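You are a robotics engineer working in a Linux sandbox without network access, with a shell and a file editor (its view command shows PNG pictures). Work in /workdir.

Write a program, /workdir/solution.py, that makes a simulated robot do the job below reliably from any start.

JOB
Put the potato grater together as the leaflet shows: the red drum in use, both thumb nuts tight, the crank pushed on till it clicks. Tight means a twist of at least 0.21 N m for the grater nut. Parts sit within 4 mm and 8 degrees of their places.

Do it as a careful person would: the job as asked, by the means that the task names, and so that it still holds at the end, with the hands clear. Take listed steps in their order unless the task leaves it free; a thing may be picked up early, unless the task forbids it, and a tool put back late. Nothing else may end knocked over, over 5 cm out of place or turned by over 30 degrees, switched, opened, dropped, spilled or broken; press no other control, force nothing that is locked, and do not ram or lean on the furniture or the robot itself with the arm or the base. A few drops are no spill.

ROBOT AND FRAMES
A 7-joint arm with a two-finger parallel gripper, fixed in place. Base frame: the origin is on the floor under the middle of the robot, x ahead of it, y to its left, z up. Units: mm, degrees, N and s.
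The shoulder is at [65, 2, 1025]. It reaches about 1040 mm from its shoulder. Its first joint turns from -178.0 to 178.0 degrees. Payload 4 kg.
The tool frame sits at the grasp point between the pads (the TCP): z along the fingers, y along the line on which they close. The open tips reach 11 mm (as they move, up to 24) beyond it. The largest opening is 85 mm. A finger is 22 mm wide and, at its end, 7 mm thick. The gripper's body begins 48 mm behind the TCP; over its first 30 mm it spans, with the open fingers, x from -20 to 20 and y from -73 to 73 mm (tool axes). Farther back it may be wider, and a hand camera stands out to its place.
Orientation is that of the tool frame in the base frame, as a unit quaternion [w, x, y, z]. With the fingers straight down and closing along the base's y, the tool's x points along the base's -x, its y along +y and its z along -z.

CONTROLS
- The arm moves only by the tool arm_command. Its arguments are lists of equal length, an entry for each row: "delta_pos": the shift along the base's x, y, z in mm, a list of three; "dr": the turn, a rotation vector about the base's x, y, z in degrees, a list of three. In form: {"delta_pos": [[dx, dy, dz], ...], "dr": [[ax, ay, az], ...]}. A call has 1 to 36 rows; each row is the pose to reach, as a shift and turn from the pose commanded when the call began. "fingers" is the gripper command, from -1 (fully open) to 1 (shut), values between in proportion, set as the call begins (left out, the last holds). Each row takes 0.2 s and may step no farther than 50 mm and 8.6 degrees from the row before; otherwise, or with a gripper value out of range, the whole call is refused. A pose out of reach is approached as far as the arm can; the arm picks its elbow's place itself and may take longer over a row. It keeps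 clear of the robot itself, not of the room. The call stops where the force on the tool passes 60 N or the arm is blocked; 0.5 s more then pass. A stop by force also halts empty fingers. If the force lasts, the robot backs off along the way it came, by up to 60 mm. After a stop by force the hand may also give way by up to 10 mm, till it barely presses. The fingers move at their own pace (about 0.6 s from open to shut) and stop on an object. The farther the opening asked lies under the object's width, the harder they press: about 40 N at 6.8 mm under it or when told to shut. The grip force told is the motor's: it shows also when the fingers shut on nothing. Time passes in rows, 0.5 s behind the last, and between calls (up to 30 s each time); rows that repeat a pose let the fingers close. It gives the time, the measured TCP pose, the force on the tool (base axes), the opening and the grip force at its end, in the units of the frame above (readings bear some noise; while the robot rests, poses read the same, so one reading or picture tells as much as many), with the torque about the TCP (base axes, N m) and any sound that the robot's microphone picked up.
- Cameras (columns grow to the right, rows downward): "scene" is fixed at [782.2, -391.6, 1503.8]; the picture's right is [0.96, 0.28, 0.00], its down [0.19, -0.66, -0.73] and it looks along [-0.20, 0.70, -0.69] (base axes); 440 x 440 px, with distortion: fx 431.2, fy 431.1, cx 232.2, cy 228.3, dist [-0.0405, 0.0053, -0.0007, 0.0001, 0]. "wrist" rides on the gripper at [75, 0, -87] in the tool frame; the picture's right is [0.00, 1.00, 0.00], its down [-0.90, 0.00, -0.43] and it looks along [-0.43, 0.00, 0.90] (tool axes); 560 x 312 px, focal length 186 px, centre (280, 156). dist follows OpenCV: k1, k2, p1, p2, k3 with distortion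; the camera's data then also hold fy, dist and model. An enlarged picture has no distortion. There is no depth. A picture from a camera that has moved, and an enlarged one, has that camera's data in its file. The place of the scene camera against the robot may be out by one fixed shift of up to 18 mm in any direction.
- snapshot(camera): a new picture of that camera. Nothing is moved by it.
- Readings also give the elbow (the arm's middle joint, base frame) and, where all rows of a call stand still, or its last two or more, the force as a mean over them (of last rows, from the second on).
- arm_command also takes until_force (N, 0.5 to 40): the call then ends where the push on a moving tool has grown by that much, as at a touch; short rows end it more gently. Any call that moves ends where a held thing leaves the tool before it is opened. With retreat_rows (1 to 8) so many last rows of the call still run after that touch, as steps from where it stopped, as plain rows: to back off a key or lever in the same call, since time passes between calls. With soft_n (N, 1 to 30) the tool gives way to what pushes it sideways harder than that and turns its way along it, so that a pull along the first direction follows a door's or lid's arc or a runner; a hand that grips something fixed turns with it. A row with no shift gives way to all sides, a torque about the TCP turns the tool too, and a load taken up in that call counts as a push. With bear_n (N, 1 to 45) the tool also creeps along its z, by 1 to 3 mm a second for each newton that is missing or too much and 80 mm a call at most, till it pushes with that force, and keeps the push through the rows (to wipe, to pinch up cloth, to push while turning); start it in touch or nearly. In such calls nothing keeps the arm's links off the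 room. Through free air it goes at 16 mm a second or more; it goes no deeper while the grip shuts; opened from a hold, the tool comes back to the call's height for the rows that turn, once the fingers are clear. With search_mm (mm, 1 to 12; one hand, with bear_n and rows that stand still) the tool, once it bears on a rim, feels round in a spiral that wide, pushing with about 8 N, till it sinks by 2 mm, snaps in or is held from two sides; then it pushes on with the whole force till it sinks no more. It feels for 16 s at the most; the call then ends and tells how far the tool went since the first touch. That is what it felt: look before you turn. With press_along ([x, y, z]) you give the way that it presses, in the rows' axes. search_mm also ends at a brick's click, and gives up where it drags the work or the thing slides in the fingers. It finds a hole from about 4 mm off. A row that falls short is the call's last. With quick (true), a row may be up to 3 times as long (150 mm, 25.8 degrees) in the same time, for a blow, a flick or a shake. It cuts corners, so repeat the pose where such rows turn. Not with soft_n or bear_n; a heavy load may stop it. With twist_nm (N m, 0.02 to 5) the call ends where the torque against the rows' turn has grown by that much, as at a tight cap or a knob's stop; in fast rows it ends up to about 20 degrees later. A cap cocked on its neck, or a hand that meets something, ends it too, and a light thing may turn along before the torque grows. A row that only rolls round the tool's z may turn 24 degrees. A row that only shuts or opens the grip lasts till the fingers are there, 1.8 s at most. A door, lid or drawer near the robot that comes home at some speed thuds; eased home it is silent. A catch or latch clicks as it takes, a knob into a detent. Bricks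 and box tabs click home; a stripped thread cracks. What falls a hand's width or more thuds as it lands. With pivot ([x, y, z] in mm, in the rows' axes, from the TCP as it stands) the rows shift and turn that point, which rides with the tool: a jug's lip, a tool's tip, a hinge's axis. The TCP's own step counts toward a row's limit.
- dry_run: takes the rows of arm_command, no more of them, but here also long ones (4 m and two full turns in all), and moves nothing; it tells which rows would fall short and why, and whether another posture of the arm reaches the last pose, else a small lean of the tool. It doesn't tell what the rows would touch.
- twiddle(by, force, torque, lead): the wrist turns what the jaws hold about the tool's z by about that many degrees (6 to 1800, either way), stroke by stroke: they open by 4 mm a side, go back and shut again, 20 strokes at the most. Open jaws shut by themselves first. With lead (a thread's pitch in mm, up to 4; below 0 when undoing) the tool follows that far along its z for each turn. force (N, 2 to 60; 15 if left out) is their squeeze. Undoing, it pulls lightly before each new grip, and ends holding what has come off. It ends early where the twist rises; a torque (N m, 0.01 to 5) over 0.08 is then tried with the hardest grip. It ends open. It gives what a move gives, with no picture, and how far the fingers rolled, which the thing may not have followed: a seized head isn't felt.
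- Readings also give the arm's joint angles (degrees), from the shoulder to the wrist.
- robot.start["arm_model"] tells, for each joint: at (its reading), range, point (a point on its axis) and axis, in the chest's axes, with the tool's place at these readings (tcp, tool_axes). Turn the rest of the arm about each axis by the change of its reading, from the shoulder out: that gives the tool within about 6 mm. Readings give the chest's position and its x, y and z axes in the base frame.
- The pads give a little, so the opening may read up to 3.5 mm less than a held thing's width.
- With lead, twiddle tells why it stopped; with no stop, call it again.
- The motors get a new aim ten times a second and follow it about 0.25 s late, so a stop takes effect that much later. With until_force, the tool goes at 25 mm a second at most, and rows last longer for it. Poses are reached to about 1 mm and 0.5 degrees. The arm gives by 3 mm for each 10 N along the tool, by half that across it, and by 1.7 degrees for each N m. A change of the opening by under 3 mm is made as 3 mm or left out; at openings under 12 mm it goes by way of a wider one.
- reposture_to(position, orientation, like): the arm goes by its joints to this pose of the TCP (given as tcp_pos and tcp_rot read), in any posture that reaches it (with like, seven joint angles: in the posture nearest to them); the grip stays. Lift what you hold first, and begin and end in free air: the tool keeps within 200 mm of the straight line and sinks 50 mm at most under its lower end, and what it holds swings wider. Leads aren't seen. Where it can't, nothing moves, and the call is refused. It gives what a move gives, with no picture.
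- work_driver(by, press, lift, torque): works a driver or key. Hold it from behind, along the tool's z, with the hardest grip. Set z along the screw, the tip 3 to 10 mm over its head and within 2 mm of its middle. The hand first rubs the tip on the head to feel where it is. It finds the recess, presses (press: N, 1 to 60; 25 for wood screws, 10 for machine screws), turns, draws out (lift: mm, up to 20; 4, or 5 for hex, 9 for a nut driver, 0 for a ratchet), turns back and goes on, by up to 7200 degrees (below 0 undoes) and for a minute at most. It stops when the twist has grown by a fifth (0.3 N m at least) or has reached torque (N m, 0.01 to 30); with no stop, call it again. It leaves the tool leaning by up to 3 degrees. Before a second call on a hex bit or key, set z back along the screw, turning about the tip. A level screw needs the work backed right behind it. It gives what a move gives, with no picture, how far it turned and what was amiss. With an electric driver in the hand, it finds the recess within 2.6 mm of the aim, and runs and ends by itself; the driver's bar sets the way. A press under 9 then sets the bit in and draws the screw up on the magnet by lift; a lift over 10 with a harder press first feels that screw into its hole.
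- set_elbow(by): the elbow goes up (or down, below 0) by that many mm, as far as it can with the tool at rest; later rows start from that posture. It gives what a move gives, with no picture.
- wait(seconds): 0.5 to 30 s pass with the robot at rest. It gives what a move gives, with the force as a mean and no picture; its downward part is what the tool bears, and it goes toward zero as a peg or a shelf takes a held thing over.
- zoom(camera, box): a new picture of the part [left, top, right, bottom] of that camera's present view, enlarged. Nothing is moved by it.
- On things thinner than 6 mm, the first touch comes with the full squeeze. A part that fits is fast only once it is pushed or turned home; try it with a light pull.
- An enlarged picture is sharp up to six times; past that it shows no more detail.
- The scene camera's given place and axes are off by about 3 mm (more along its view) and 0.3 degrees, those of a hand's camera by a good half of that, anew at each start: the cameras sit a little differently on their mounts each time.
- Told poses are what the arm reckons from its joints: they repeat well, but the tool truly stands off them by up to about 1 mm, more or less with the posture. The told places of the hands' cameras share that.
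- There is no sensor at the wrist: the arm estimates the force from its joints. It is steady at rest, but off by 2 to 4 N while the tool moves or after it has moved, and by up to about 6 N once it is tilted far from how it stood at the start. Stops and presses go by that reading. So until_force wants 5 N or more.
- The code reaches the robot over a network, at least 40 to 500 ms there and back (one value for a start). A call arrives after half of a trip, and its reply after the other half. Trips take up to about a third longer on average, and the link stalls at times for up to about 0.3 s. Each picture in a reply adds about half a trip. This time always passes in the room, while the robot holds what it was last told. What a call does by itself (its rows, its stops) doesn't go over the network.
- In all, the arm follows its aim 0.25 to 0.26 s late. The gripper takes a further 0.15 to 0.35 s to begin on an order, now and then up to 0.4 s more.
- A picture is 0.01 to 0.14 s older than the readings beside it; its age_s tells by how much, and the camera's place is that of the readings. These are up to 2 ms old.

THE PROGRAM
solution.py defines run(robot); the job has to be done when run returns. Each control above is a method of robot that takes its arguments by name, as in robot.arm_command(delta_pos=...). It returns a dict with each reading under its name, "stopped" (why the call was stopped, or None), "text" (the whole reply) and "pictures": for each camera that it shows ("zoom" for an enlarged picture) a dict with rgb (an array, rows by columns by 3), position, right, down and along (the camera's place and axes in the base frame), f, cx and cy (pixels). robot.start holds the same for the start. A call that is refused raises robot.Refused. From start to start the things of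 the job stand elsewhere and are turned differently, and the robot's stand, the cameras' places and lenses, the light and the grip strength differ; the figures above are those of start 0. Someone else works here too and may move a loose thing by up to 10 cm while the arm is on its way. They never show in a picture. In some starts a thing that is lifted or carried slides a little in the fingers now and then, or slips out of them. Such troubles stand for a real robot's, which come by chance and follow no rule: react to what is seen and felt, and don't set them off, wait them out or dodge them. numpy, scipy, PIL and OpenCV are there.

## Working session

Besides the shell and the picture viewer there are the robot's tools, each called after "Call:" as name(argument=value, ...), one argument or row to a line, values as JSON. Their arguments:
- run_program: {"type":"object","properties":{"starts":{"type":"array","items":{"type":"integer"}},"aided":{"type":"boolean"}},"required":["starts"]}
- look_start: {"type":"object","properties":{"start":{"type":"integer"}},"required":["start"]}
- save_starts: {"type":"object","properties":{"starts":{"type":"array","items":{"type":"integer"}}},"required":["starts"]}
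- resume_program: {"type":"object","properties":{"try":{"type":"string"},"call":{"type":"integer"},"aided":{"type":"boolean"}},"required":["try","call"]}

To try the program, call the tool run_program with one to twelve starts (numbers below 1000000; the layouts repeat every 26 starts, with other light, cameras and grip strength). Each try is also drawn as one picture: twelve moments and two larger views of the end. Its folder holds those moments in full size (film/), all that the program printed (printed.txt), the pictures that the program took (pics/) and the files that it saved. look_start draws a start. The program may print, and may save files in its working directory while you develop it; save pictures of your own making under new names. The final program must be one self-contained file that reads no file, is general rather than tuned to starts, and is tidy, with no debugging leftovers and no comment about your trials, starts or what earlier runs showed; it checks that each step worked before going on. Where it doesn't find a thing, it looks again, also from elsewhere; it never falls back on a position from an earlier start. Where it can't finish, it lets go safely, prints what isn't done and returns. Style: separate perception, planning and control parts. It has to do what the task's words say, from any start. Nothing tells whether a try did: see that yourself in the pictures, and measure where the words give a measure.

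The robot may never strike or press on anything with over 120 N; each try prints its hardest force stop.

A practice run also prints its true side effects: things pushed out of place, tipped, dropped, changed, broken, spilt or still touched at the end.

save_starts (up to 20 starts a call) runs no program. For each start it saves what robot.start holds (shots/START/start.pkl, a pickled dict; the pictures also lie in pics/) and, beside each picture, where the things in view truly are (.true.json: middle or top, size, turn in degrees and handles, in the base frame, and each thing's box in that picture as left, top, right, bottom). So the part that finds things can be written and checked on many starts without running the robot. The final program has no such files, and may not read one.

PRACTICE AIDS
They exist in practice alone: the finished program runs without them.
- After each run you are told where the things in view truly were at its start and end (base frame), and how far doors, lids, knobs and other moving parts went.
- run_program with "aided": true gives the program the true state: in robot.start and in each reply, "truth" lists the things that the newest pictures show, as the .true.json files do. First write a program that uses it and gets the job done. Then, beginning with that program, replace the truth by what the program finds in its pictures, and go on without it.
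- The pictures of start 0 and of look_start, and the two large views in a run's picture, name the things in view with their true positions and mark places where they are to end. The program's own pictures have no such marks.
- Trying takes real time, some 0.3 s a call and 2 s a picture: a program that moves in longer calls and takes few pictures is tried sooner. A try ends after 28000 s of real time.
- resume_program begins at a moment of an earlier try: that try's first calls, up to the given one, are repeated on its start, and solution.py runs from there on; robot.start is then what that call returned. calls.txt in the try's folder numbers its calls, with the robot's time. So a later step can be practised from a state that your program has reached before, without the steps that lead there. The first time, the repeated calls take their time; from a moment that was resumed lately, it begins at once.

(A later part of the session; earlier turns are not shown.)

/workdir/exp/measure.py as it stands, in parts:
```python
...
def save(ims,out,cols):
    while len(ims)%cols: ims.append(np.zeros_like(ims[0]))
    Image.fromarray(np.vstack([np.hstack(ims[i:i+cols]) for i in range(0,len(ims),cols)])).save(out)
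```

```bash
cd /workdir && md5sum solution.py && wc -l solution.py && cat chk.py
```

```text
97bea5746999a9816e614f6f9eed7b9d  solution.py
2617 solution.py
# chk.py < lines "start: bx by yaw; x y z; ..." -> distance of each true middle from its nearest place
import sys,numpy as np
P={'plate':[(-6.5,0,798),(87.5,0,798)],'block':[(-6.5,0,843),(87.5,0,843)],'dish':[(40.5,0,769)],'red':[(50.5,0,825)],'chute':[(40.5,0,881)],'pusher':[(40.5,0,897)],'nut':[(40.5,66,871),(40.5,-66,871)],'crank':[(133.5,0,799)],'brush':[(-91.5,0,815)],'blue':[(-67.5,50,824)],'yellow':[(-67.5,-50,824)]}
for l in sys.stdin:
    n,r=l.split(':');v=[np.array(p.split(),float) for p in r.split(';')];a=np.radians(v[0][2]);out=[]
    for p in v[1:]:
        d=p[:2]-v[0][:2];q=np.array([d[0]*np.cos(a)+d[1]*np.sin(a),-d[0]*np.sin(a)+d[1]*np.cos(a),p[2]])
        out.append(min((round(float(np.linalg.norm(q-g)),1),k) for k,G in P.items() for g in G))
    print(n,len(out),'seen; worst',sorted(out)[::-1][:3],'missing',[k for k,G in P.items() if sum(o[1]==k for o in out)<len(G)])
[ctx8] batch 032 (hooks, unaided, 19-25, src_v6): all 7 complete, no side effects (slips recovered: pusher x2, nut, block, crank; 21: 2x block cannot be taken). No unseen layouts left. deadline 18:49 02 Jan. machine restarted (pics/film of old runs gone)
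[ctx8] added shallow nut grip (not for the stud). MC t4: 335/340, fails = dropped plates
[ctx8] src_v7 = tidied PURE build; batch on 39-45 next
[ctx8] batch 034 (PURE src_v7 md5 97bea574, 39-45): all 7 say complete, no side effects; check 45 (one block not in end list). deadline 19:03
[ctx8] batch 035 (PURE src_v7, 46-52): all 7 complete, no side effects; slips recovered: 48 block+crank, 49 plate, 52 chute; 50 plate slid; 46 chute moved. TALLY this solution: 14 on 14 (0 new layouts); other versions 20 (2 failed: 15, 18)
```

```bash
cd /workdir && cat <<'EOF' | python3 chk.py
53:385 -168 108;387 -175 798;358 -86 843;454 -217 824;358 -86 798;387 -175 843;359 -248 824;372 -129 769;369 -120 825;373 -130 881;373 -129 897;414 -255 815;310 -151 871;435 -110 871;344 -40 799
54:339 -142 60;336 -148 798;382 -66 843;348 -225 824;382 -66 798;336 -148 843;262 -176 824;360 -108 769;365 -97 825;359 -107 881;360 -108 897;294 -222 815;416 -140 871;302 -74 871;405 -24 799
55:494 -102 -24;488 -99 798;573 -139 843;411 -120 824;573 -138 798;487 -99 843;453 -28 824;531 -118 769;539 -123 825;531 -119 881;530 -119 897;410 -64 815;558 -59 871;503 -179 871;616 -156 799
56:460 -193 73;458 -199 798;459 -200 843;488 -272 824;484 -110 798;485 -109 843;393 -243 824;472 -154 769;474 -146 825;471 -154 881;472 -153 897;434 -281 815;535 -173 871;408 -135 871;495 -65 799
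57:447 284 -22;440 286 798;528 251 843;365 263 824;528 251 798;439 286 843;402 355 824;484 269 769;494 264 825;484 268 881;483 269 897;361 317 815;459 207 871;508 330 871;573 235 799
58:513 202 126;461 271 798;516 196 843;593 177 824;516 196 798;462 271 843;513 118 824;489 235 769;484 242 825;488 233 881;489 234 897;568 127 815;542 273 871;436 195 871;432 307 799
EOF
grep -n "open(\|pickle\|truth\|np.load\|imread\|imwrite\|TODO\|debug" solution.py | head; grep -n -i "start [0-9]\|trial\|earlier run" solution.py | head; ls
```

```text
53 14 seen; worst [(1.2, 'plate'), (1.2, 'nut'), (1.2, 'block')] missing []
54 14 seen; worst [(2.5, 'crank'), (1.5, 'red'), (1.3, 'pusher')] missing []
55 14 seen; worst [(1.7, 'block'), (1.2, 'red'), (1.2, 'nut')] missing []
56 14 seen; worst [(4.0, 'crank'), (1.7, 'plate'), (1.5, 'red')] missing []
57 14 seen; worst [(2.4, 'crank'), (2.0, 'block'), (1.7, 'brush')] missing []
58 14 seen; worst [(3.9, 'crank'), (2.1, 'chute'), (1.9, 'plate')] missing []
build.py
chk.py
dev
exp
lg.py
mont.py
pics
resume.py
runs
shots
showstarts.py
solution.py
src
src_v1
src_v2
src_v3
src_v4
src_v5
src_v6
src_v7
start0
tmp
wrap.py
```

Call:
run_program(
  starts=[59,60,61,62,63,64],
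)

```text
start 59: the program ran to its end; ended at 1308 s after 611 calls; force stops 0; side effects: none; picture: runs/037_start59/film.png
truly, at the start (base frame, mm): grater base middle [523.0, 283.0, 807.0], turned -27.0 degrees; side plate middle [250.0, 394.0, 794.0], turned -37.0 degrees; bearing block middle [687.0, -149.0, 752.0], turned 87.0 degrees; fine drum middle [332.0, 621.0, 820.0], turned -37.0 degrees; side plate middle [299.0, 358.0, 794.0], turned -37.0 degrees; bearing block middle [720.0, -28.0, 762.0], turned 96.0 degrees; medium drum middle [412.0, 466.0, 818.0], turned 82.0 degrees; catch dish middle [171.0, 407.0, 765.0], turned 165.0 degrees; coarse drum middle [607.0, -1.0, 778.0], turned -135.0 degrees; feed chute middle [771.0, 163.0, 774.0], turned 45.0 degrees; potato pusher middle [249.0, 551.0, 788.0], turned -37.0 degrees; drum brush middle [336.0, 493.0, 810.0], turned -37.0 degrees; grater nut middle [826.0, 49.0, 759.0], turned -51.0 degrees; grater nut middle [894.0, 52.0, 749.0], turned -19.0 degrees; grater crank middle [679.0, 72.0, 761.0], turned 45.0 degrees; socket board middle [292.0, 500.0, 757.0], turned -37.0 degrees
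truly, at the end (base frame, mm): grater base middle [523.0, 283.0, 807.0], turned -27.0 degrees; side plate middle [601.0, 244.0, 798.0], turned 153.0 degrees; bearing block middle [600.0, 244.0, 843.0], turned 153.0 degrees; fine drum middle [440.0, 269.0, 824.0], turned 113.0 degrees; side plate middle [517.0, 286.0, 798.0], turned 153.0 degrees; bearing block middle [516.0, 286.0, 843.0], turned -27.0 degrees; medium drum middle [484.0, 358.0, 824.0], turned -84.0 degrees; catch dish middle [559.0, 266.0, 769.0], turned 153.0 degrees; coarse drum middle [569.0, 260.0, 825.0], turned -117.0 degrees; feed chute middle [559.0, 264.0, 881.0], turned 153.0 degrees; potato pusher middle [558.0, 264.0, 897.0], turned -27.0 degrees; drum brush middle [441.0, 324.0, 815.0], turned 143.0 degrees; grater nut middle [588.0, 324.0, 871.0], turned 28.0 degrees; grater nut middle [529.0, 206.0, 871.0], turned 2.0 degrees; grater crank middle [642.0, 221.0, 799.0], turned -117.0 degrees; potato grater leaflet middle [796.0, 471.0, 873.0], turned -52.0 degrees
Setback in fitting the plate: the plate has slid in the fingers.
The grater is put together.

start 60: the program ran to its end; ended at 1297 s after 663 calls; force stops 0; side effects: none; picture: runs/037_start60/film.png
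truly, at the start (base frame, mm): grater base middle [529.0, 313.0, 807.0], turned -81.0 degrees; side plate middle [215.0, 389.0, 794.0], turned -50.0 degrees; bearing block middle [735.0, -119.0, 752.0], turned 50.0 degrees; fine drum middle [229.0, 643.0, 771.0], turned -118.0 degrees; side plate middle [253.0, 343.0, 794.0], turned -50.0 degrees; bearing block middle [733.0, 46.0, 762.0], turned 37.0 degrees; medium drum middle [368.0, 516.0, 818.0], turned 137.0 degrees; catch dish middle [150.0, 435.0, 765.0], turned 167.0 degrees; coarse drum middle [601.0, -4.0, 778.0], turned -132.0 degrees; feed chute middle [754.0, 190.0, 774.0], turned -127.0 degrees; potato pusher middle [249.0, 542.0, 788.0], turned -50.0 degrees; drum brush middle [320.0, 465.0, 810.0], turned -50.0 degrees; grater nut middle [822.0, 65.0, 759.0], turned -132.0 degrees; grater nut middle [870.0, 118.0, 759.0], turned -42.0 degrees; grater crank middle [669.0, 73.0, 761.0], turned 48.0 degrees; socket board middle [279.0, 483.0, 757.0], turned -50.0 degrees
truly, at the end (base frame, mm): grater base middle [529.0, 313.0, 807.0], turned -81.0 degrees; side plate middle [542.0, 227.0, 798.0], turned -81.0 degrees; bearing block middle [542.0, 228.0, 843.0], turned 99.0 degrees; fine drum middle [469.0, 373.0, 824.0], turned 44.0 degrees; side plate middle [528.0, 319.0, 798.0], turned -81.0 degrees; bearing block middle [528.0, 320.0, 843.0], turned 99.0 degrees; medium drum middle [568.0, 388.0, 824.0], turned 152.0 degrees; catch dish middle [536.0, 273.0, 769.0], turned 99.0 degrees; coarse drum middle [536.0, 263.0, 825.0], turned -171.0 degrees; feed chute middle [535.0, 273.0, 881.0], turned -82.0 degrees; potato pusher middle [535.0, 273.0, 897.0], turned -81.0 degrees; drum brush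 middle [516.0, 404.0, 815.0], turned -50.0 degrees; grater nut middle [601.0, 283.0, 871.0], turned -124.0 degrees; grater nut middle [470.0, 263.0, 871.0], turned -31.0 degrees; grater crank middle [551.0, 181.0, 799.0], turned 9.0 degrees; potato grater leaflet middle [735.0, 534.0, 873.0], turned -54.0 degrees
The grater is put together.

start 61: the program ran to its end; ended at 1512 s after 667 calls; force stops 0; side effects: none; picture: runs/037_start61/film.png
truly, at the start (base frame, mm): grater base middle [441.0, -82.0, 807.0], turned -81.0 degrees; side plate middle [295.0, 160.0, 794.0], turned -90.0 degrees; bearing block middle [547.0, -545.0, 757.0], turned -157.0 degrees; fine drum middle [573.0, 366.0, 767.0], turned -20.0 degrees; side plate middle [295.0, 100.0, 794.0], turned -90.0 degrees; bearing block middle [409.0, -521.0, 762.0], turned 38.0 degrees; medium drum middle [525.0, 120.0, 820.0], turned -90.0 degrees; catch dish middle [295.0, 249.0, 765.0], turned 158.0 degrees; coarse drum middle [279.0, -380.0, 778.0], turned -180.0 degrees; feed chute middle [510.0, -380.0, 774.0], turned 0.0 degrees; potato pusher middle [414.0, 210.0, 788.0], turned 162.0 degrees; drum brush middle [425.0, 150.0, 810.0], turned -90.0 degrees; grater nut middle [489.0, -493.0, 759.0], turned 56.0 degrees; grater nut middle [488.0, -541.0, 751.0], turned -8.0 degrees; grater crank middle [381.0, -379.0, 761.0], turned 0.0 degrees; socket board middle [405.0, 190.0, 757.0], turned -90.0 degrees
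truly, at the end (base frame, mm): grater base middle [441.0, -82.0, 807.0], turned -81.0 degrees; side plate middle [439.0, -75.0, 798.0], turned -81.0 degrees; bearing block middle [454.0, -168.0, 843.0], turned -81.0 degrees; fine drum middle [380.0, -23.0, 824.0], turned 51.0 degrees; side plate middle [454.0, -168.0, 798.0], turned -81.0 degrees; bearing block middle [439.0, -74.0, 843.0], turned 99.0 degrees; medium drum middle [479.0, -7.0, 824.0], turned 104.0 degrees; catch dish middle [447.0, -122.0, 769.0], turned -82.0 degrees; coarse drum middle [449.0, -132.0, 825.0], turned -171.0 degrees; feed chute middle [447.0, -122.0, 881.0], turned 99.0 degrees; potato pusher middle [447.0, -121.0, 897.0], turned 99.0 degrees; drum brush middle [427.0, 9.0, 815.0], turned -90.0 degrees; grater nut middle [382.0, -131.0, 871.0], turned 133.0 degrees; grater nut middle [512.0, -111.0, 871.0], turned 107.0 degrees; grater crank middle [460.0, -215.0, 799.0], turned -171.0 degrees; potato grater leaflet middle [749.0, -92.0, 873.0], turned -73.0 degrees
Setback in fitting the pusher: the pusher has been moved.
The grater is put together.

start 62: the program ran to its end; ended at 1359 s after 617 calls; force stops 0; side effects: none; picture: runs/037_start62/film.png
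truly, at the start (base frame, mm): grater base middle [441.0, -164.0, 807.0], turned -24.0 degrees; side plate middle [345.0, 110.0, 794.0], turned -90.0 degrees; bearing block middle [344.0, -561.0, 762.0], turned -86.0 degrees; fine drum middle [575.0, 180.0, 820.0], turned -90.0 degrees; side plate middle [345.0, 50.0, 794.0], turned -90.0 degrees; bearing block middle [429.0, -509.0, 762.0], turned -161.0 degrees; medium drum middle [377.0, 211.0, 818.0], turned 131.0 degrees; catch dish middle [441.0, 14.0, 764.0], turned 90.0 degrees; coarse drum middle [325.0, -444.0, 778.0], turned -176.0 degrees; feed chute middle [556.0, -429.0, 774.0], turned 4.0 degrees; potato pusher middle [542.0, 28.0, 788.0], turned 24.0 degrees; drum brush middle [475.0, 100.0, 810.0], turned -90.0 degrees; grater nut middle [483.0, -582.0, 759.0], turned 100.0 degrees; grater nut middle [534.0, -591.0, 751.0], turned -118.0 degrees; grater crank middle [427.0, -437.0, 761.0], turned 4.0 degrees; parts board middle [453.0, -466.0, 747.0], turned -86.0 degrees
truly, at the end (base frame, mm): grater base middle [441.0, -164.0, 807.0], turned -24.0 degrees; side plate middle [435.0, -162.0, 798.0], turned 156.0 degrees; bearing block middle [434.0, -161.0, 843.0], turned -24.0 degrees; fine drum middle [359.0, -182.0, 824.0], turned 135.0 degrees; side plate middle [521.0, -200.0, 798.0], turned 156.0 degrees; bearing block middle [521.0, -200.0, 843.0], turned 156.0 degrees; medium drum middle [399.0, -91.0, 824.0], turned 41.0 degrees; catch dish middle [479.0, -180.0, 769.0], turned -25.0 degrees; coarse drum middle [486.0, -185.0, 825.0], turned -114.0 degrees; feed chute middle [477.0, -181.0, 881.0], turned 156.0 degrees; potato pusher middle [478.0, -180.0, 897.0], turned 156.0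 degrees; drum brush middle [357.0, -126.0, 815.0], turned 135.0 degrees; grater nut middle [451.0, -241.0, 871.0], turned -171.0 degrees; grater crank middle [563.0, -218.0, 799.0], turned 66.0 degrees; parts board middle [453.0, -466.0, 747.0], turned -86.0 degrees
The grater is put together.

start 63: the program ran to its end; ended at 1834 s after 995 calls; force stops 0; side effects: none; picture: runs/037_start63/film.png
truly, at the start (base frame, mm): grater base middle [456.0, -214.0, 807.0], turned -36.0 degrees; side plate middle [354.0, 57.0, 794.0], turned -84.0 degrees; bearing block middle [343.0, -603.0, 762.0], turned 134.0 degrees; fine drum middle [576.0, 150.0, 820.0], turned -86.0 degrees; side plate middle [359.0, -3.0, 794.0], turned -84.0 degrees; bearing block middle [386.0, -649.0, 749.0], turned 83.0 degrees; medium drum middle [552.0, 93.0, 801.0], turned -169.0 degrees; catch dish middle [379.0, 148.0, 765.0], turned -86.0 degrees; coarse drum middle [329.0, -465.0, 778.0], turned 179.0 degrees; feed chute middle [560.0, -469.0, 774.0], turned -1.0 degrees; potato pusher middle [497.0, 141.0, 788.0], turned -67.0 degrees; drum brush middle [484.0, 60.0, 810.0], turned -84.0 degrees; grater nut middle [468.0, -613.0, 759.0], turned -22.0 degrees; grater nut middle [608.0, -630.0, 753.0], turned -175.0 degrees; grater crank middle [431.0, -466.0, 761.0], turned -1.0 degrees; parts board middle [455.0, -497.0, 747.0], turned -91.0 degrees
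truly, at the end (base frame, mm): grater base middle [456.0, -214.0, 807.0], turned -36.0 degrees; side plate middle [526.0, -266.0, 798.0], turned -36.0 degrees; bearing block middle [451.0, -211.0, 843.0], turned 144.0 degrees; fine drum middle [372.0, -215.0, 824.0], turned -176.0 degrees; side plate middle [451.0, -211.0, 798.0], turned -36.0 degrees; bearing block middle [526.0, -266.0, 843.0], turned 144.0 degrees; medium drum middle [430.0, -134.0, 824.0], turned -67.0 degrees; catch dish middle [489.0, -239.0, 769.0], turned 141.0 degrees; coarse drum middle [496.0, -245.0, 825.0], turned -126.0 degrees; feed chute middle [489.0, -238.0, 881.0], turned 144.0 degrees; potato pusher middle [489.0, -238.0, 897.0], turned -36.0 degrees; drum brush middle [382.0, -160.0, 815.0], turned 82.0 degrees; grater nut middle [450.0, -291.0, 871.0], turned 123.0 degrees; grater nut middle [527.0, -184.0, 871.0], turned -124.0 degrees; grater crank middle [565.0, -292.0, 799.0], turned 54.0 degrees; socket board middle [460.0, 98.0, 757.0], turned -84.0 degrees
Setback in fitting the plate: the plate slipped out.
Setback in fitting the block: the block slipped out.
Setback in fitting the brush: it does not show how the brush sits in the fingers.
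Setback in fitting the brush: it does not show how the brush sits in the fingers.
Setback in fitting the brush: it does not show how the brush sits in the fingers.
Setback in fitting the brush: it does not show how the brush sits in the fingers.
Setback in fitting the brush: it does not show how the brush sits in the fingers.
Setback in fitting the brush: it does not show how the brush sits in the fingers.
Setback in fitting the brush: the brush has slid in the fingers.
Setback in fitting the brush: the brush slipped out.
The grater is put together.

start 64: the program ran to its end; ended at 1870 s after 888 calls; force stops 0; side effects: none; picture: runs/037_start64/film.png
truly, at the start (base frame, mm): grater base middle [515.0, 180.0, 807.0], turned -158.0 degrees; side plate middle [218.0, 312.0, 794.0], turned -50.0 degrees; bearing block middle [645.0, -195.0, 749.0], turned 57.0 degrees; fine drum middle [201.0, 490.0, 777.0], turned 74.0 degrees; side plate middle [257.0, 266.0, 794.0], turned -50.0 degrees; bearing block middle [774.0, -148.0, 749.0], turned 10.0 degrees; medium drum middle [341.0, 474.0, 778.0], turned 59.0 degrees; catch dish middle [184.0, 402.0, 765.0], turned -156.0 degrees; coarse drum middle [609.0, -67.0, 778.0], turned -133.0 degrees; feed chute middle [766.0, 103.0, 774.0], turned 47.0 degrees; potato pusher middle [348.0, 305.0, 788.0], turned 25.0 degrees; drum brush middle [324.0, 388.0, 810.0], turned -50.0 degrees; grater nut middle [845.0, -16.0, 759.0], turned 147.0 degrees; grater nut middle [877.0, 32.0, 759.0], turned 7.0 degrees; grater crank middle [678.0, 9.0, 761.0], turned 47.0 degrees; socket board middle [283.0, 406.0, 757.0], turned -50.0 degrees
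truly, at the end (base frame, mm): grater base middle [515.0, 180.0, 807.0], turned -157.0 degrees; side plate middle [521.0, 183.0, 798.0], turned -157.0 degrees; bearing block middle [436.0, 147.0, 843.0], turned 23.0 degrees; fine drum middle [559.0, 253.0, 824.0], turned -168.0 degrees; side plate middle [435.0, 147.0, 798.0], turned -158.0 degrees; bearing block middle [522.0, 184.0, 843.0], turned -157.0 degrees; medium drum middle [597.0, 160.0, 824.0], turned -71.0 degrees; catch dish middle [478.0, 165.0, 769.0], turned -157.0 degrees; coarse drum middle [468.0, 161.0, 825.0], turned 112.0 degrees; feed chute middle [479.0, 165.0, 881.0], turned 22.0 degrees; potato pusher middle [479.0, 165.0, 897.0], turned 21.0 degrees; drum brush middle [600.0, 215.0, 815.0], turned -50.0 degrees; grater nut middle [453.0, 226.0, 871.0], turned 69.0 degrees; grater nut middle [503.0, 104.0, 871.0], turned -26.0 degrees; grater crank middle [391.0, 129.0, 799.0], turned 112.0 degrees; potato grater leaflet middle [830.0, 361.0, 873.0], turned -42.0 degrees
Setback in fitting the plate: the plate slipped out.
Setback in fitting the block: the block slipped out.
Setback in fitting the block: the block slipped out.
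Setback in fitting the pusher: the pusher slipped out.
The grater is put together.
```

```bash
cd /workdir && md5sum solution.py && cat <<'EOF' > tmp/ends_037.txt
59:523 283 -27;601 244 798;600 244 843;440 269 824;517 286 798;516 286 843;484 358 824;559 266 769;569 260 825;559 264 881;558 264 897;441 324 815;588 324 871;529 206 871;642 221 799
60:529 313 -81;542 227 798;542 228 843;469 373 824;528 319 798;528 320 843;568 388 824;536 273 769;536 263 825;535 273 881;535 273 897;516 404 815;601 283 871;470 263 871;551 181 799
61:441 -82 -81;439 -75 798;454 -168 843;380 -23 824;454 -168 798;439 -74 843;479 -7 824;447 -122 769;449 -132 825;447 -122 881;447 -121 897;427 9 815;382 -131 871;512 -111 871;460 -215 799
62:441 -164 -24;435 -162 798;434 -161 843;359 -182 824;521 -200 798;521 -200 843;399 -91 824;479 -180 769;486 -185 825;477 -181 881;478 -180 897;357 -126 815;451 -241 871;563 -218 799
63:456 -214 -36;526 -266 798;451 -211 843;372 -215 824;451 -211 798;526 -266 843;430 -134 824;489 -239 769;496 -245 825;489 -238 881;489 -238 897;382 -160 815;450 -291 871;527 -184 871;565 -292 799
64:515 180 -157.5;521 183 798;436 147 843;559 253 824;435 147 798;522 184 843;597 160 824;478 165 769;468 161 825;479 165 881;479 165 897;600 215 815;453 226 871;503 104 871;391 129 799
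EOF
python3 chk.py < tmp/ends_037.txt
ls runs | tail -20; ls runs/036_start56 runs/037_start62; ls runs/037_start62/film
```

```text
97bea5746999a9816e614f6f9eed7b9d  solution.py
59 14 seen; worst [(1.6, 'blue'), (1.4, 'dish'), (1.4, 'crank')] missing []
60 14 seen; worst [(1.6, 'block'), (1.5, 'brush'), (1.2, 'yellow')] missing []
61 14 seen; worst [(2.2, 'crank'), (1.9, 'block'), (1.3, 'nut')] missing []
62 13 seen; worst [(1.2, 'red'), (1.1, 'dish'), (1.1, 'chute')] missing ['nut']
63 14 seen; worst [(1.6, 'red'), (1.2, 'dish'), (1.1, 'crank')] missing []
64 14 seen; worst [(1.9, 'block'), (1.8, 'block'), (1.5, 'pusher')] missing []
034_start45
035_start46
035_start47
035_start48
035_start49
035_start50
035_start51
035_start52
036_start53
036_start54
036_start55
036_start56
036_start57
036_start58
037_start59
037_start60
037_start61
037_start62
037_start63
037_start64
runs/036_start56:
calls.txt
film
film.png
pics
printed.txt
solution.py

runs/037_start62:
calls.txt
film
film.png
pics
printed.txt
solution.py
00_0s.png
01_40s.png
02_67s.png
03_142s.png
04_205s.png
05_292s.png
06_367s.png
07_509s.png
08_807s.png
09_1100s.png
10_1221s.png
11_1359s.png
```

View /workdir/runs/037_start62/film.png

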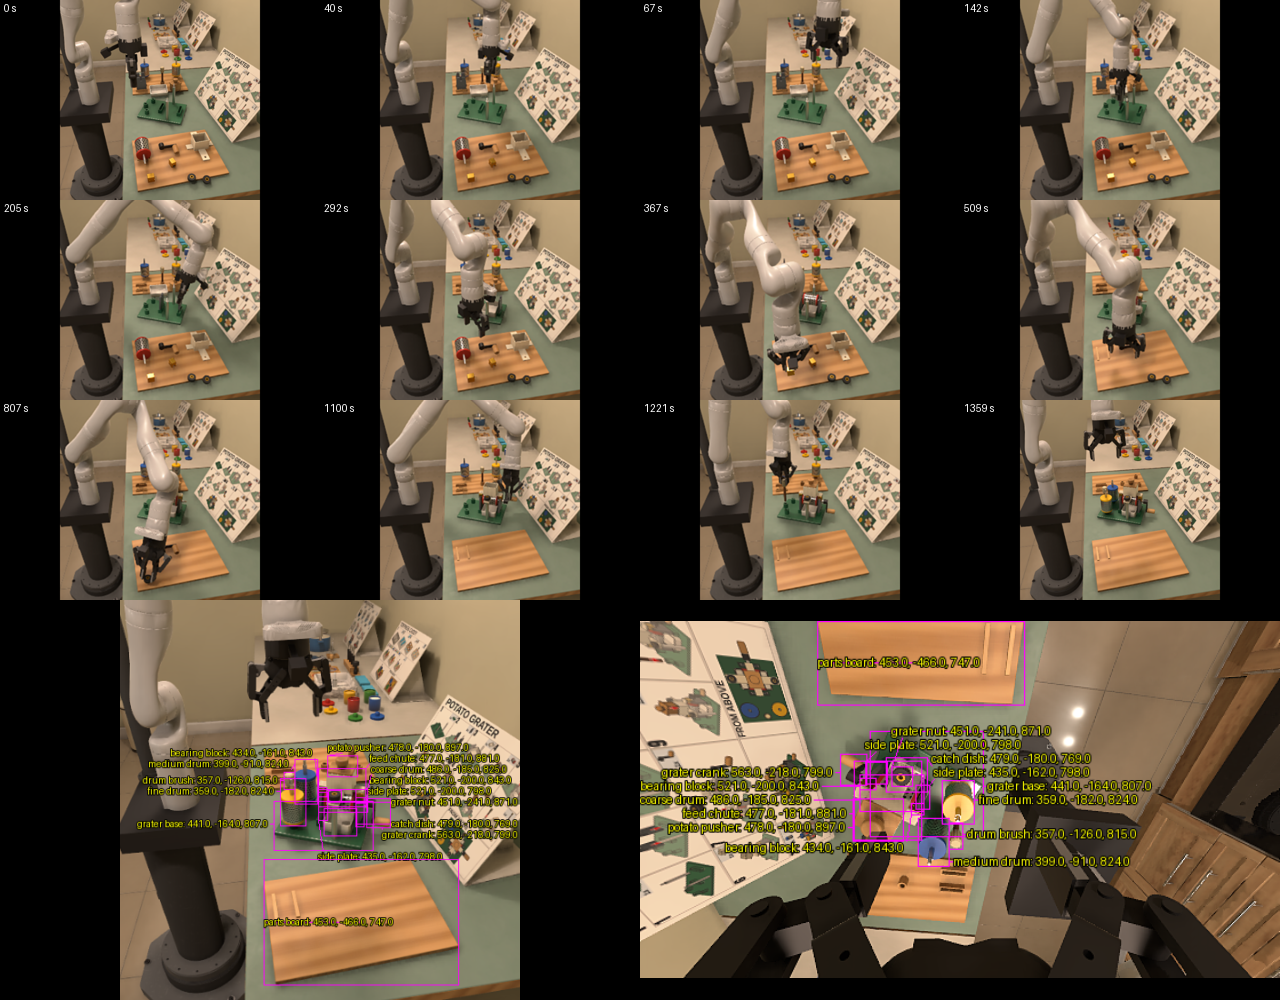

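```bash
cd /workdir && cat mont.py | head -30; grep -n -i "twiddle" runs/037_start62/calls.txt | cut -c1-220 | head -30; ls runs/037_start62/pics | tail -12; echo; tail -5 runs/037_start62/calls.txt | cut -c1-200; ls src; wc -l src/*
```

```text
import sys
from PIL import Image
def mont(files,out,cols=3,scale=1):
    ims=[Image.open(f).convert('RGB') for f in files]
    ims=[i.resize((int(i.width*scale),int(i.height*scale)),Image.LANCZOS) for i in ims]
    w=max(i.width for i in ims);h=max(i.height for i in ims)
    rows=(len(ims)+cols-1)//cols
    M=Image.new('RGB',(w*cols,h*rows))
    for k,i in enumerate(ims): M.paste(i,((k%cols)*w,(k//cols)*h))
    M.save(out)
if __name__=='__main__':
    mont(sys.argv[4:],sys.argv[1],int(sys.argv[2]),float(sys.argv[3]))
358:358 642.2 s twiddle
360:360 715.0 s twiddle
362:362 765.3 s twiddle
420:420 918.5 s twiddle
422:422 991.3 s twiddle
424:424 1041.3 s twiddle
660_zoom.json
660_zoom.png
661_zoom.json
661_zoom.png
663_zoom.json
663_zoom.png
664_zoom.json
664_zoom.png
666_zoom.json
666_zoom.png
669_zoom.json
669_zoom.png

613 1352.1 s arm_command
614 1352.4 s zoom
615 1356.2 s arm_command
616 1356.4 s zoom
617 1358.9 s arm_command
a_geometry.py
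b_models.py
c_kinds.py
d_vision.py
e_scene.py
f_plan.py
g_arm.py
h_job.py
   295 src/a_geometry.py
   187 src/b_models.py
   194 src/c_kinds.py
   506 src/d_vision.py
   252 src/e_scene.py
   493 src/f_plan.py
    89 src/g_arm.py
   589 src/h_job.py
  2605 total
```

```bash
cd /workdir && cat <<'EOF' > tmp/ends_036.txt
53:385 -168 108;387 -175 798;358 -86 843;454 -217 824;358 -86 798;387 -175 843;359 -248 824;372 -129 769;369 -120 825;373 -130 881;373 -129 897;414 -255 815;310 -151 871;435 -110 871;344 -40 799
54:339 -142 60;336 -148 798;382 -66 843;348 -225 824;382 -66 798;336 -148 843;262 -176 824;360 -108 769;365 -97 825;359 -107 881;360 -108 897;294 -222 815;416 -140 871;302 -74 871;405 -24 799
55:494 -102 -24;488 -99 798;573 -139 843;411 -120 824;573 -138 798;487 -99 843;453 -28 824;531 -118 769;539 -123 825;531 -119 881;530 -119 897;410 -64 815;558 -59 871;503 -179 871;616 -156 799
56:460 -193 73;458 -199 798;459 -200 843;488 -272 824;484 -110 798;485 -109 843;393 -243 824;472 -154 769;474 -146 825;471 -154 881;472 -153 897;434 -281 815;535 -173 871;408 -135 871;495 -65 799
57:447 284 -22;440 286 798;528 251 843;365 263 824;528 251 798;439 286 843;402 355 824;484 269 769;494 264 825;484 268 881;483 269 897;361 317 815;459 207 871;508 330 871;573 235 799
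58:513 202 126;461 271 798;516 196 843;593 177 824;516 196 798;462 271 843;513 118 824;489 235 769;484 242 825;488 233 881;489 234 897;568 127 815;542 273 871;436 195 871;432 307 799
EOF
cat > tmp/crank_off.py <<'EOF'
# fit the base pose to all rigidly located parts, then give each crank's offset in the base's own axes
import sys,numpy as np
from scipy.optimize import least_squares
P={'plate':[(-6.5,0,798),(87.5,0,798)],'block':[(-6.5,0,843),(87.5,0,843)],'dish':[(40.5,0,769)],'red':[(50.5,0,825)],'chute':[(40.5,0,881)],'pusher':[(40.5,0,897)],'nut':[(40.5,66,871),(40.5,-66,871)],'crank':[(133.5,0,799)],'brush':[(-91.5,0,815)],'blue':[(-67.5,50,824)],'yellow':[(-67.5,-50,824)]}
def loc(p,b):
    a=np.radians(b[2]);d=p[:2]-b[:2];return np.array([d[0]*np.cos(a)+d[1]*np.sin(a),-d[0]*np.sin(a)+d[1]*np.cos(a),p[2]])
for l in sys.stdin:
    n,r=l.split(':');v=[np.array(p.split(),float) for p in r.split(';')]
    m=[]
    for p in v[1:]:
        q=loc(p,v[0]);_,k,g=min((float(np.linalg.norm(q-g)),k,g) for k,G in P.items() for g in G);m.append((k,p,np.array(g)))
    f=lambda b:np.concatenate([(loc(p,b)-g)[:2] for k,p,g in m if k in('nut','plate','blue','yellow','brush','chute')]+[b[:2]-v[0][:2],[2*(b[2]-v[0][2])]])
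    b=least_squares(f,v[0]).x
    print(n,np.round(b,1),{k:np.round(loc(p,b)-g,1).tolist() for k,p,g in m if k in('crank','red')})
EOF
cat tmp/ends_036.txt tmp/ends_037.txt | python3 tmp/crank_off.py; grep -n "crank" solution.py | head -80
```

```text
53 [ 385.3 -168.6  108.2] {'red': [0.7, 0.3, 0.0], 'crank': [1.5, -1.0, 0.0]}
54 [ 338.9 -142.1   60.2] {'red': [1.6, -0.2, 0.0], 'crank': [1.9, 1.4, 0.0]}
55 [ 493.7 -102.   -24.4] {'red': [-0.5, -0.4, 0.0], 'crank': [0.2, 1.3, 0.0]}
56 [ 459.8 -193.    73.4] {'red': [-1.4, -0.2, 0.0], 'crank': [-0.8, 2.9, 0.0]}
57 [446.3 283.6 -21.8] {'red': [1.1, -0.4, 0.0], 'crank': [2.2, 2.1, 0.0]}
58 [512.9 201.3 126.4] {'red': [-0.6, -1.0, 0.0], 'crank': [-0.4, 2.2, 0.0]}
59 [522.6 283.  -26.7] {'red': [1.3, 0.3, 0.0], 'crank': [1.0, -1.8, 0.0]}
60 [529.1 313.3 -81.3] {'red': [0.2, -0.8, 0.0], 'crank': [0.5, 1.6, 0.0]}
61 [440.5 -81.5 -81. ] {'red': [0.7, 0.5, 0.0], 'crank': [1.4, -1.6, 0.0]}
62 [ 440.7 -164.1  -24.1] {'red': [-0.7, -0.6, 0.0], 'crank': [0.1, 0.8, 0.0]}
63 [ 455.8 -214.1  -36. ] {'red': [0.2, -1.4, 0.0], 'crank': [0.6, 1.1, 0.0]}
64 [ 515.5  180.4 -157.6] {'red': [0.9, -0.2, 0.0], 'crank': [1.2, -0.0, 0.0]}
304:# The grater base: origin under its middle, x towards the crank.
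425:def crank_shape():
593:    crank = (Grip((26, 0, 17.35), Z, 5.3, Y, 180, (7, 2), 0, 4), Grip((52, 0, 39), X, 22, Y, 180, (7, 2), 4, 4),
613:        "crank": Kind(crank_shape(), BLACK, 1, (Y, -Y, Z, -Z), crank, True),
647:        goal = self.pose @ pose(rot=turn(Z, self.spin_of(thing))) if self.name == "crank" else self.pose
671:    Seat("crank", pose((MID + 64, 0, AXLE), LYING), 14, -X),
1301:    def find_on_shaft(self, crank, views, seat):
1302:        """Seeks the crank on its shaft, turned any way."""
1304:        return self.accept(crank, self.fit_in_seat(crank, views, seat, starts, (1, 1, 4, 1.5, 1.5, 10)))
1652:        if seat and seat.name == "crank":
1697:        if seat.name == "crank":
2171:    def inspect_crank(self, crank, seat):
2172:        """Gives close views of the crank, if it shows on its shaft."""
2174:        for _ in self.look_at(hub, 65, crank):
2179:        return close if close and scene.find_on_shaft(crank, close, seat.pattern.on(scene.base)) else None
2360:        """Pushes the crank on till it clicks, then draws the drum, which gives way, back to the middle.
2361:        A push that fails may shift the crank in the fingers, so it is gripped anew for the next, harder one."""
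2377:    def centre(self, crank, seat, views):
2378:        """Takes the crank where it hangs, turns it straight down, and slides the drum to the middle by it."""
2379:        short, upright = seat.misfit(crank)[0], turn(seat.way, seat.spin_of(crank))
2380:        move = Ways(self.planner, crank, [Seat("shaft", crank.pose)]).first_move()
2382:            self.grip(crank, move, views)
2450:        if seat.name == "crank":
2512:    def centre_drum(self, step, crank):
2513:        """Gives whether the crank shows on its shaft, and sets it right if it hangs askew or has shifted."""
2515:            views = self.watcher.inspect_crank(crank, step.on(self.scene.base))
2517:            if views and (abs(seat.misfit(crank)[0]) < 3 and abs(seat.spin_of(crank)) < 4 or not tries_left):
2520:                self.fitter.centre(crank, seat, views)
2534:        if step.name == "crank" and thing in self.fitter.fast and not self.mover.load and self.centre_drum(step, thing):
2539:            if step.name not in ("nut", "crank") and np.hypot(*seat.misfit(thing)[:2]) < 10:
2542:            fast = thing in self.fitter.fast or step.name not in ("nut", "crank")
```

```bash
cd /workdir && ls runs/037_start62/pics/*.png | sed 's#.*/##' | awk -F_ '$1>=440' | tr '\n' ' '; python3 - <<'EOF'
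import json,glob,numpy as np,os
from PIL import Image
# pictures after the nuts were turned that have the far nut's place in view
a=np.radians(-24.1);c=np.array([440.7,-164.1])
nut=np.r_[c+40.5*np.array([np.cos(a),np.sin(a)])+66*np.array([-np.sin(a),np.cos(a)]),871]
print('\nfar nut place',nut.round(1))
for f in sorted(glob.glob('runs/037_start62/pics/*.json')):
    n=int(os.path.basename(f).split('_')[0])
    if n<470: continue
    d=json.load(open(f))
    try:
        v=nut-np.array(d['position']);z=v@np.array(d['along']);u=d['cx']+d['f']*(v@np.array(d['right']))/z;w=d['cy']+d['f']*(v@np.array(d['down']))/z
    except Exception as e:
        print(f,list(d));break
    im=Image.open(f[:-4]+'png')
    if z>0 and 20<u<im.width-20 and 20<w<im.height-20: print(os.path.basename(f),im.size,round(u),round(w),'px/mm',round(d['f']/z,2),np.round(-v))
EOF
```

```text
442_zoom.png 443_zoom.png 445_zoom.png 446_zoom.png 450_zoom.png 455_zoom.png 457_zoom.png 458_zoom.png 461_zoom.png 462_zoom.png 467_zoom.png 470_zoom.png 472_zoom.png 478_zoom.png 479_zoom.png 482_zoom.png 483_zoom.png 485_zoom.png 486_zoom.png 488_zoom.png 489_zoom.png 493_zoom.png 498_zoom.png 500_zoom.png 501_zoom.png 503_zoom.png 504_zoom.png 517_zoom.png 518_zoom.png 521_zoom.png 522_zoom.png 525_zoom.png 528_zoom.png 530_zoom.png 532_zoom.png 534_zoom.png 535_zoom.png 538_zoom.png 539_zoom.png 543_zoom.png 549_zoom.png 551_zoom.png 552_zoom.png 554_zoom.png 555_zoom.png 561_zoom.png 562_zoom.png 565_zoom.png 566_zoom.png 568_zoom.png 569_zoom.png 571_zoom.png 572_zoom.png 575_zoom.png 580_zoom.png 583_zoom.png 584_zoom.png 587_zoom.png 588_zoom.png 595_zoom.png 596_zoom.png 598_zoom.png 599_zoom.png 601_zoom.png 602_zoom.png 604_zoom.png 605_zoom.png 608_zoom.png 613_zoom.png 616_zoom.png 617_zoom.png 619_zoom.png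 620_zoom.png 627_zoom.png 628_zoom.png 631_zoom.png 632_zoom.png 634_zoom.png 635_zoom.png 637_zoom.png 638_zoom.png 641_zoom.png 646_zoom.png 649_zoom.png 650_zoom.png 652_zoom.png 653_zoom.png 660_zoom.png 661_zoom.png 663_zoom.png 664_zoom.png 666_zoom.png 669_zoom.png 
far nut place [ 504.6 -120.4  871. ]
470_zoom.json (560, 312) 280 156 px/mm 6.24 [-49.  58. 109.]
472_zoom.json (560, 312) 284 157 px/mm 5.59 [  7. -75. 109.]
478_zoom.json (560, 312) 278 160 px/mm 5.18 [ 78. -21. 201.]
479_zoom.json (560, 312) 279 200 px/mm 1.19 [ 78. -21. 201.]
482_zoom.json (560, 312) 259 155 px/mm 5.92 [ 82. 137. 146.]
483_zoom.json (560, 312) 352 214 px/mm 1.29 [ 82. 137. 146.]
518_zoom.json (560, 312) 231 291 px/mm 1.41 [  76. -231.  124.]
522_zoom.json (560, 312) 165 224 px/mm 1.8 [193. -82. 125.]
552_zoom.json (560, 312) 281 29 px/mm 2.46 [  4.   7. 225.]
555_zoom.json (560, 312) 281 29 px/mm 2.5 [  3.   8. 214.]
562_zoom.json (560, 312) 280 111 px/mm 1.21 [  4.  13. 226.]
565_zoom.json (560, 312) 142 192 px/mm 2.54 [  53. -168.  196.]
566_zoom.json (560, 312) 216 219 px/mm 1.09 [  53. -168.  196.]
628_zoom.json (560, 312) 118 144 px/mm 1.73 [-83. -50. 152.]
632_zoom.json (560, 312) 459 256 px/mm 1.66 [-70. 157. 123.]
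664_zoom.json (560, 312) 35 68 px/mm 1.93 [ -75. -103.  152.]
666_zoom.json (560, 312) 225 149 px/mm 1.3 [ 51. -31. 253.]
669_zoom.json (560, 312) 181 268 px/mm 1.15 [-131. -234.  200.]
```

```bash
cd /workdir && python3 - <<'EOF'
import json,numpy as np
from PIL import Image,ImageDraw
nut=np.array([504.6,-120.4,871.])
tiles=[]
for n in ('472','482','628','666'):
    f=f'runs/037_start62/pics/{n}_zoom';d=json.load(open(f+'.json'));im=Image.open(f+'.png').convert('RGB')
    v=nut-np.array(d['position']);z=v@np.array(d['along']);u=d['cx']+d['f']*(v@np.array(d['right']))/z;w=d['cy']+d['f']*(v@np.array(d['down']))/z
    D=ImageDraw.Draw(im);r=22*d['f']/z;D.ellipse([u-r,w-r,u+r,w+r],outline=(255,0,255));D.text((4,4),n,fill=(255,255,0));tiles.append(im)
M=Image.new('RGB',(1120,624))
for k,t in enumerate(tiles):M.paste(t,(k%2*560,k//2*312))
M.save('tmp/nut62.png')
EOF
```

```text
(no output)
```

View /workdir/tmp/nut62.png

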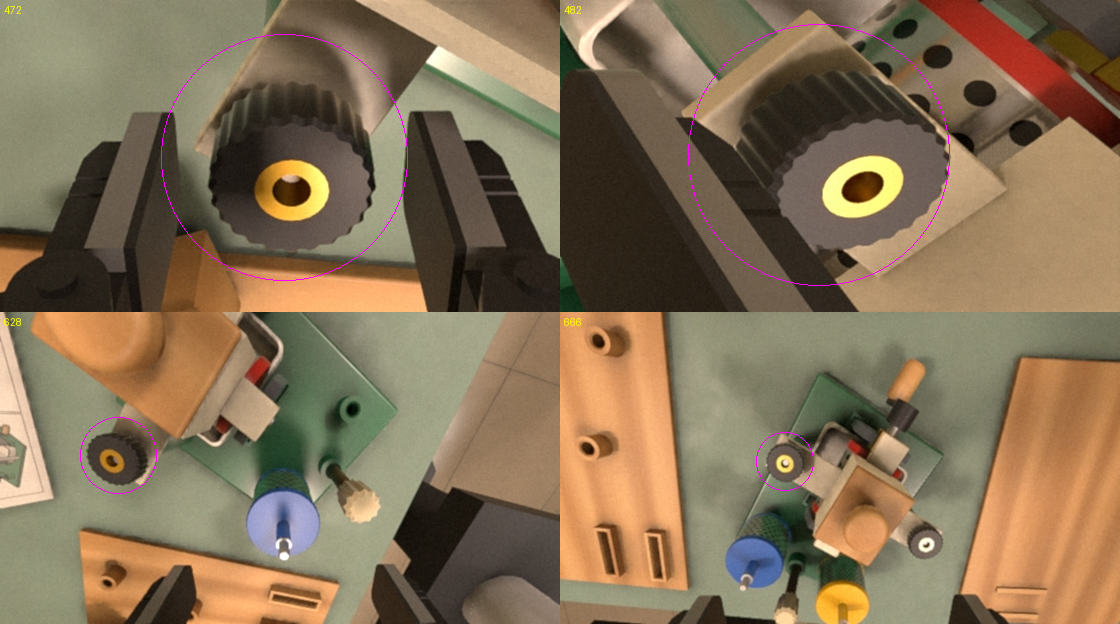

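```bash
cd /workdir && ls -d runs/03[4-7]_start* | wc -l; md5sum runs/03[4-7]_start*/solution.py solution.py | cut -c1-8 | sort | uniq -c; grep -l "The grater is put together" runs/03[4-7]_start*/printed.txt | wc -l; cat runs/03[4-7]_start*/printed.txt | grep Setback | sed 's/.*: //; s/the [a-z]* \(slipped\|has\)/X \1/' | sort | uniq -c; echo tries with slips:; grep -l "slipped out" runs/03[4-7]_start*/printed.txt | wc -l; grep -n "twiddle" -B6 -A10 solution.py | sed -n 1,70p
```

```text
26
     27 97bea574
26
      4 X has been moved.
      6 X has slid in the fingers.
     12 X slipped out.
      6 it does not show how the brush sits in the fingers.
      2 the block does not go in.
      1 the brush is not to be seen where it can be taken.
      1 the fingers did not close on the block.
      1 the held thing left the tool.
tries with slips:
5
2407-    def tighten(self, nut, seat):
2408-        """Turns a nut that is between the fingers down its stud till the twist rises, well above what is asked."""
2409-        arm, height = self.arm, seat.misfit(nut)[0]
2410-        torques = [0.3, 0.3, 0.25, 0.25]
2411-        for _ in range(7):
2412-            turns = min(max(height, 0) / self.PITCH + 0.7, 4)
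2413:            stopped = arm.call("twiddle", by=360 * turns, lead=self.PITCH, torque=torques[0])
2414-            nut.pose = shifted(seat.pose, max(height - turns * self.PITCH, 0) * Z if not stopped else 0 * Z)
2415-            view = self.watcher.view_of(nut.shape, nut.pose, 15)
2416-            fit = refine(nut.shape, nut.pose, [view], [], 3, (1, 1, 4, 2, 2, 2))
2417-            if fit.quality < 0.5:
2418-                break
2419-            nut.pose, height = fit.pose, seat.misfit(Thing(nut.name, nut.kind, fit.pose))[0]
2420-            if stopped and "twist" in stopped and height < 1.5:
2421-                self.fast.add(nut)
2422-                break
2423-            if stopped:
2424:                arm.call("twiddle", by=-200, lead=-self.PITCH)
2425-            elif height < 0.7 and len(torques) > 1:
2426-                torques.pop(0)
2427-        self.mover.back_off()
2428-        arm.roll(arm.reply["joint angles"][6])
2429-
2430-    def tighten_again(self, nut, seat):
2431-        hold = min(nut.kind.holds, key=lambda hold: hold.cost + hold.tool[2, 2])
2432-        move = Ways(self.planner, nut, [seat], held=hold).first_move()
2433-        if move is None:
2434-            raise Setback("there is no room to turn the nut")
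```

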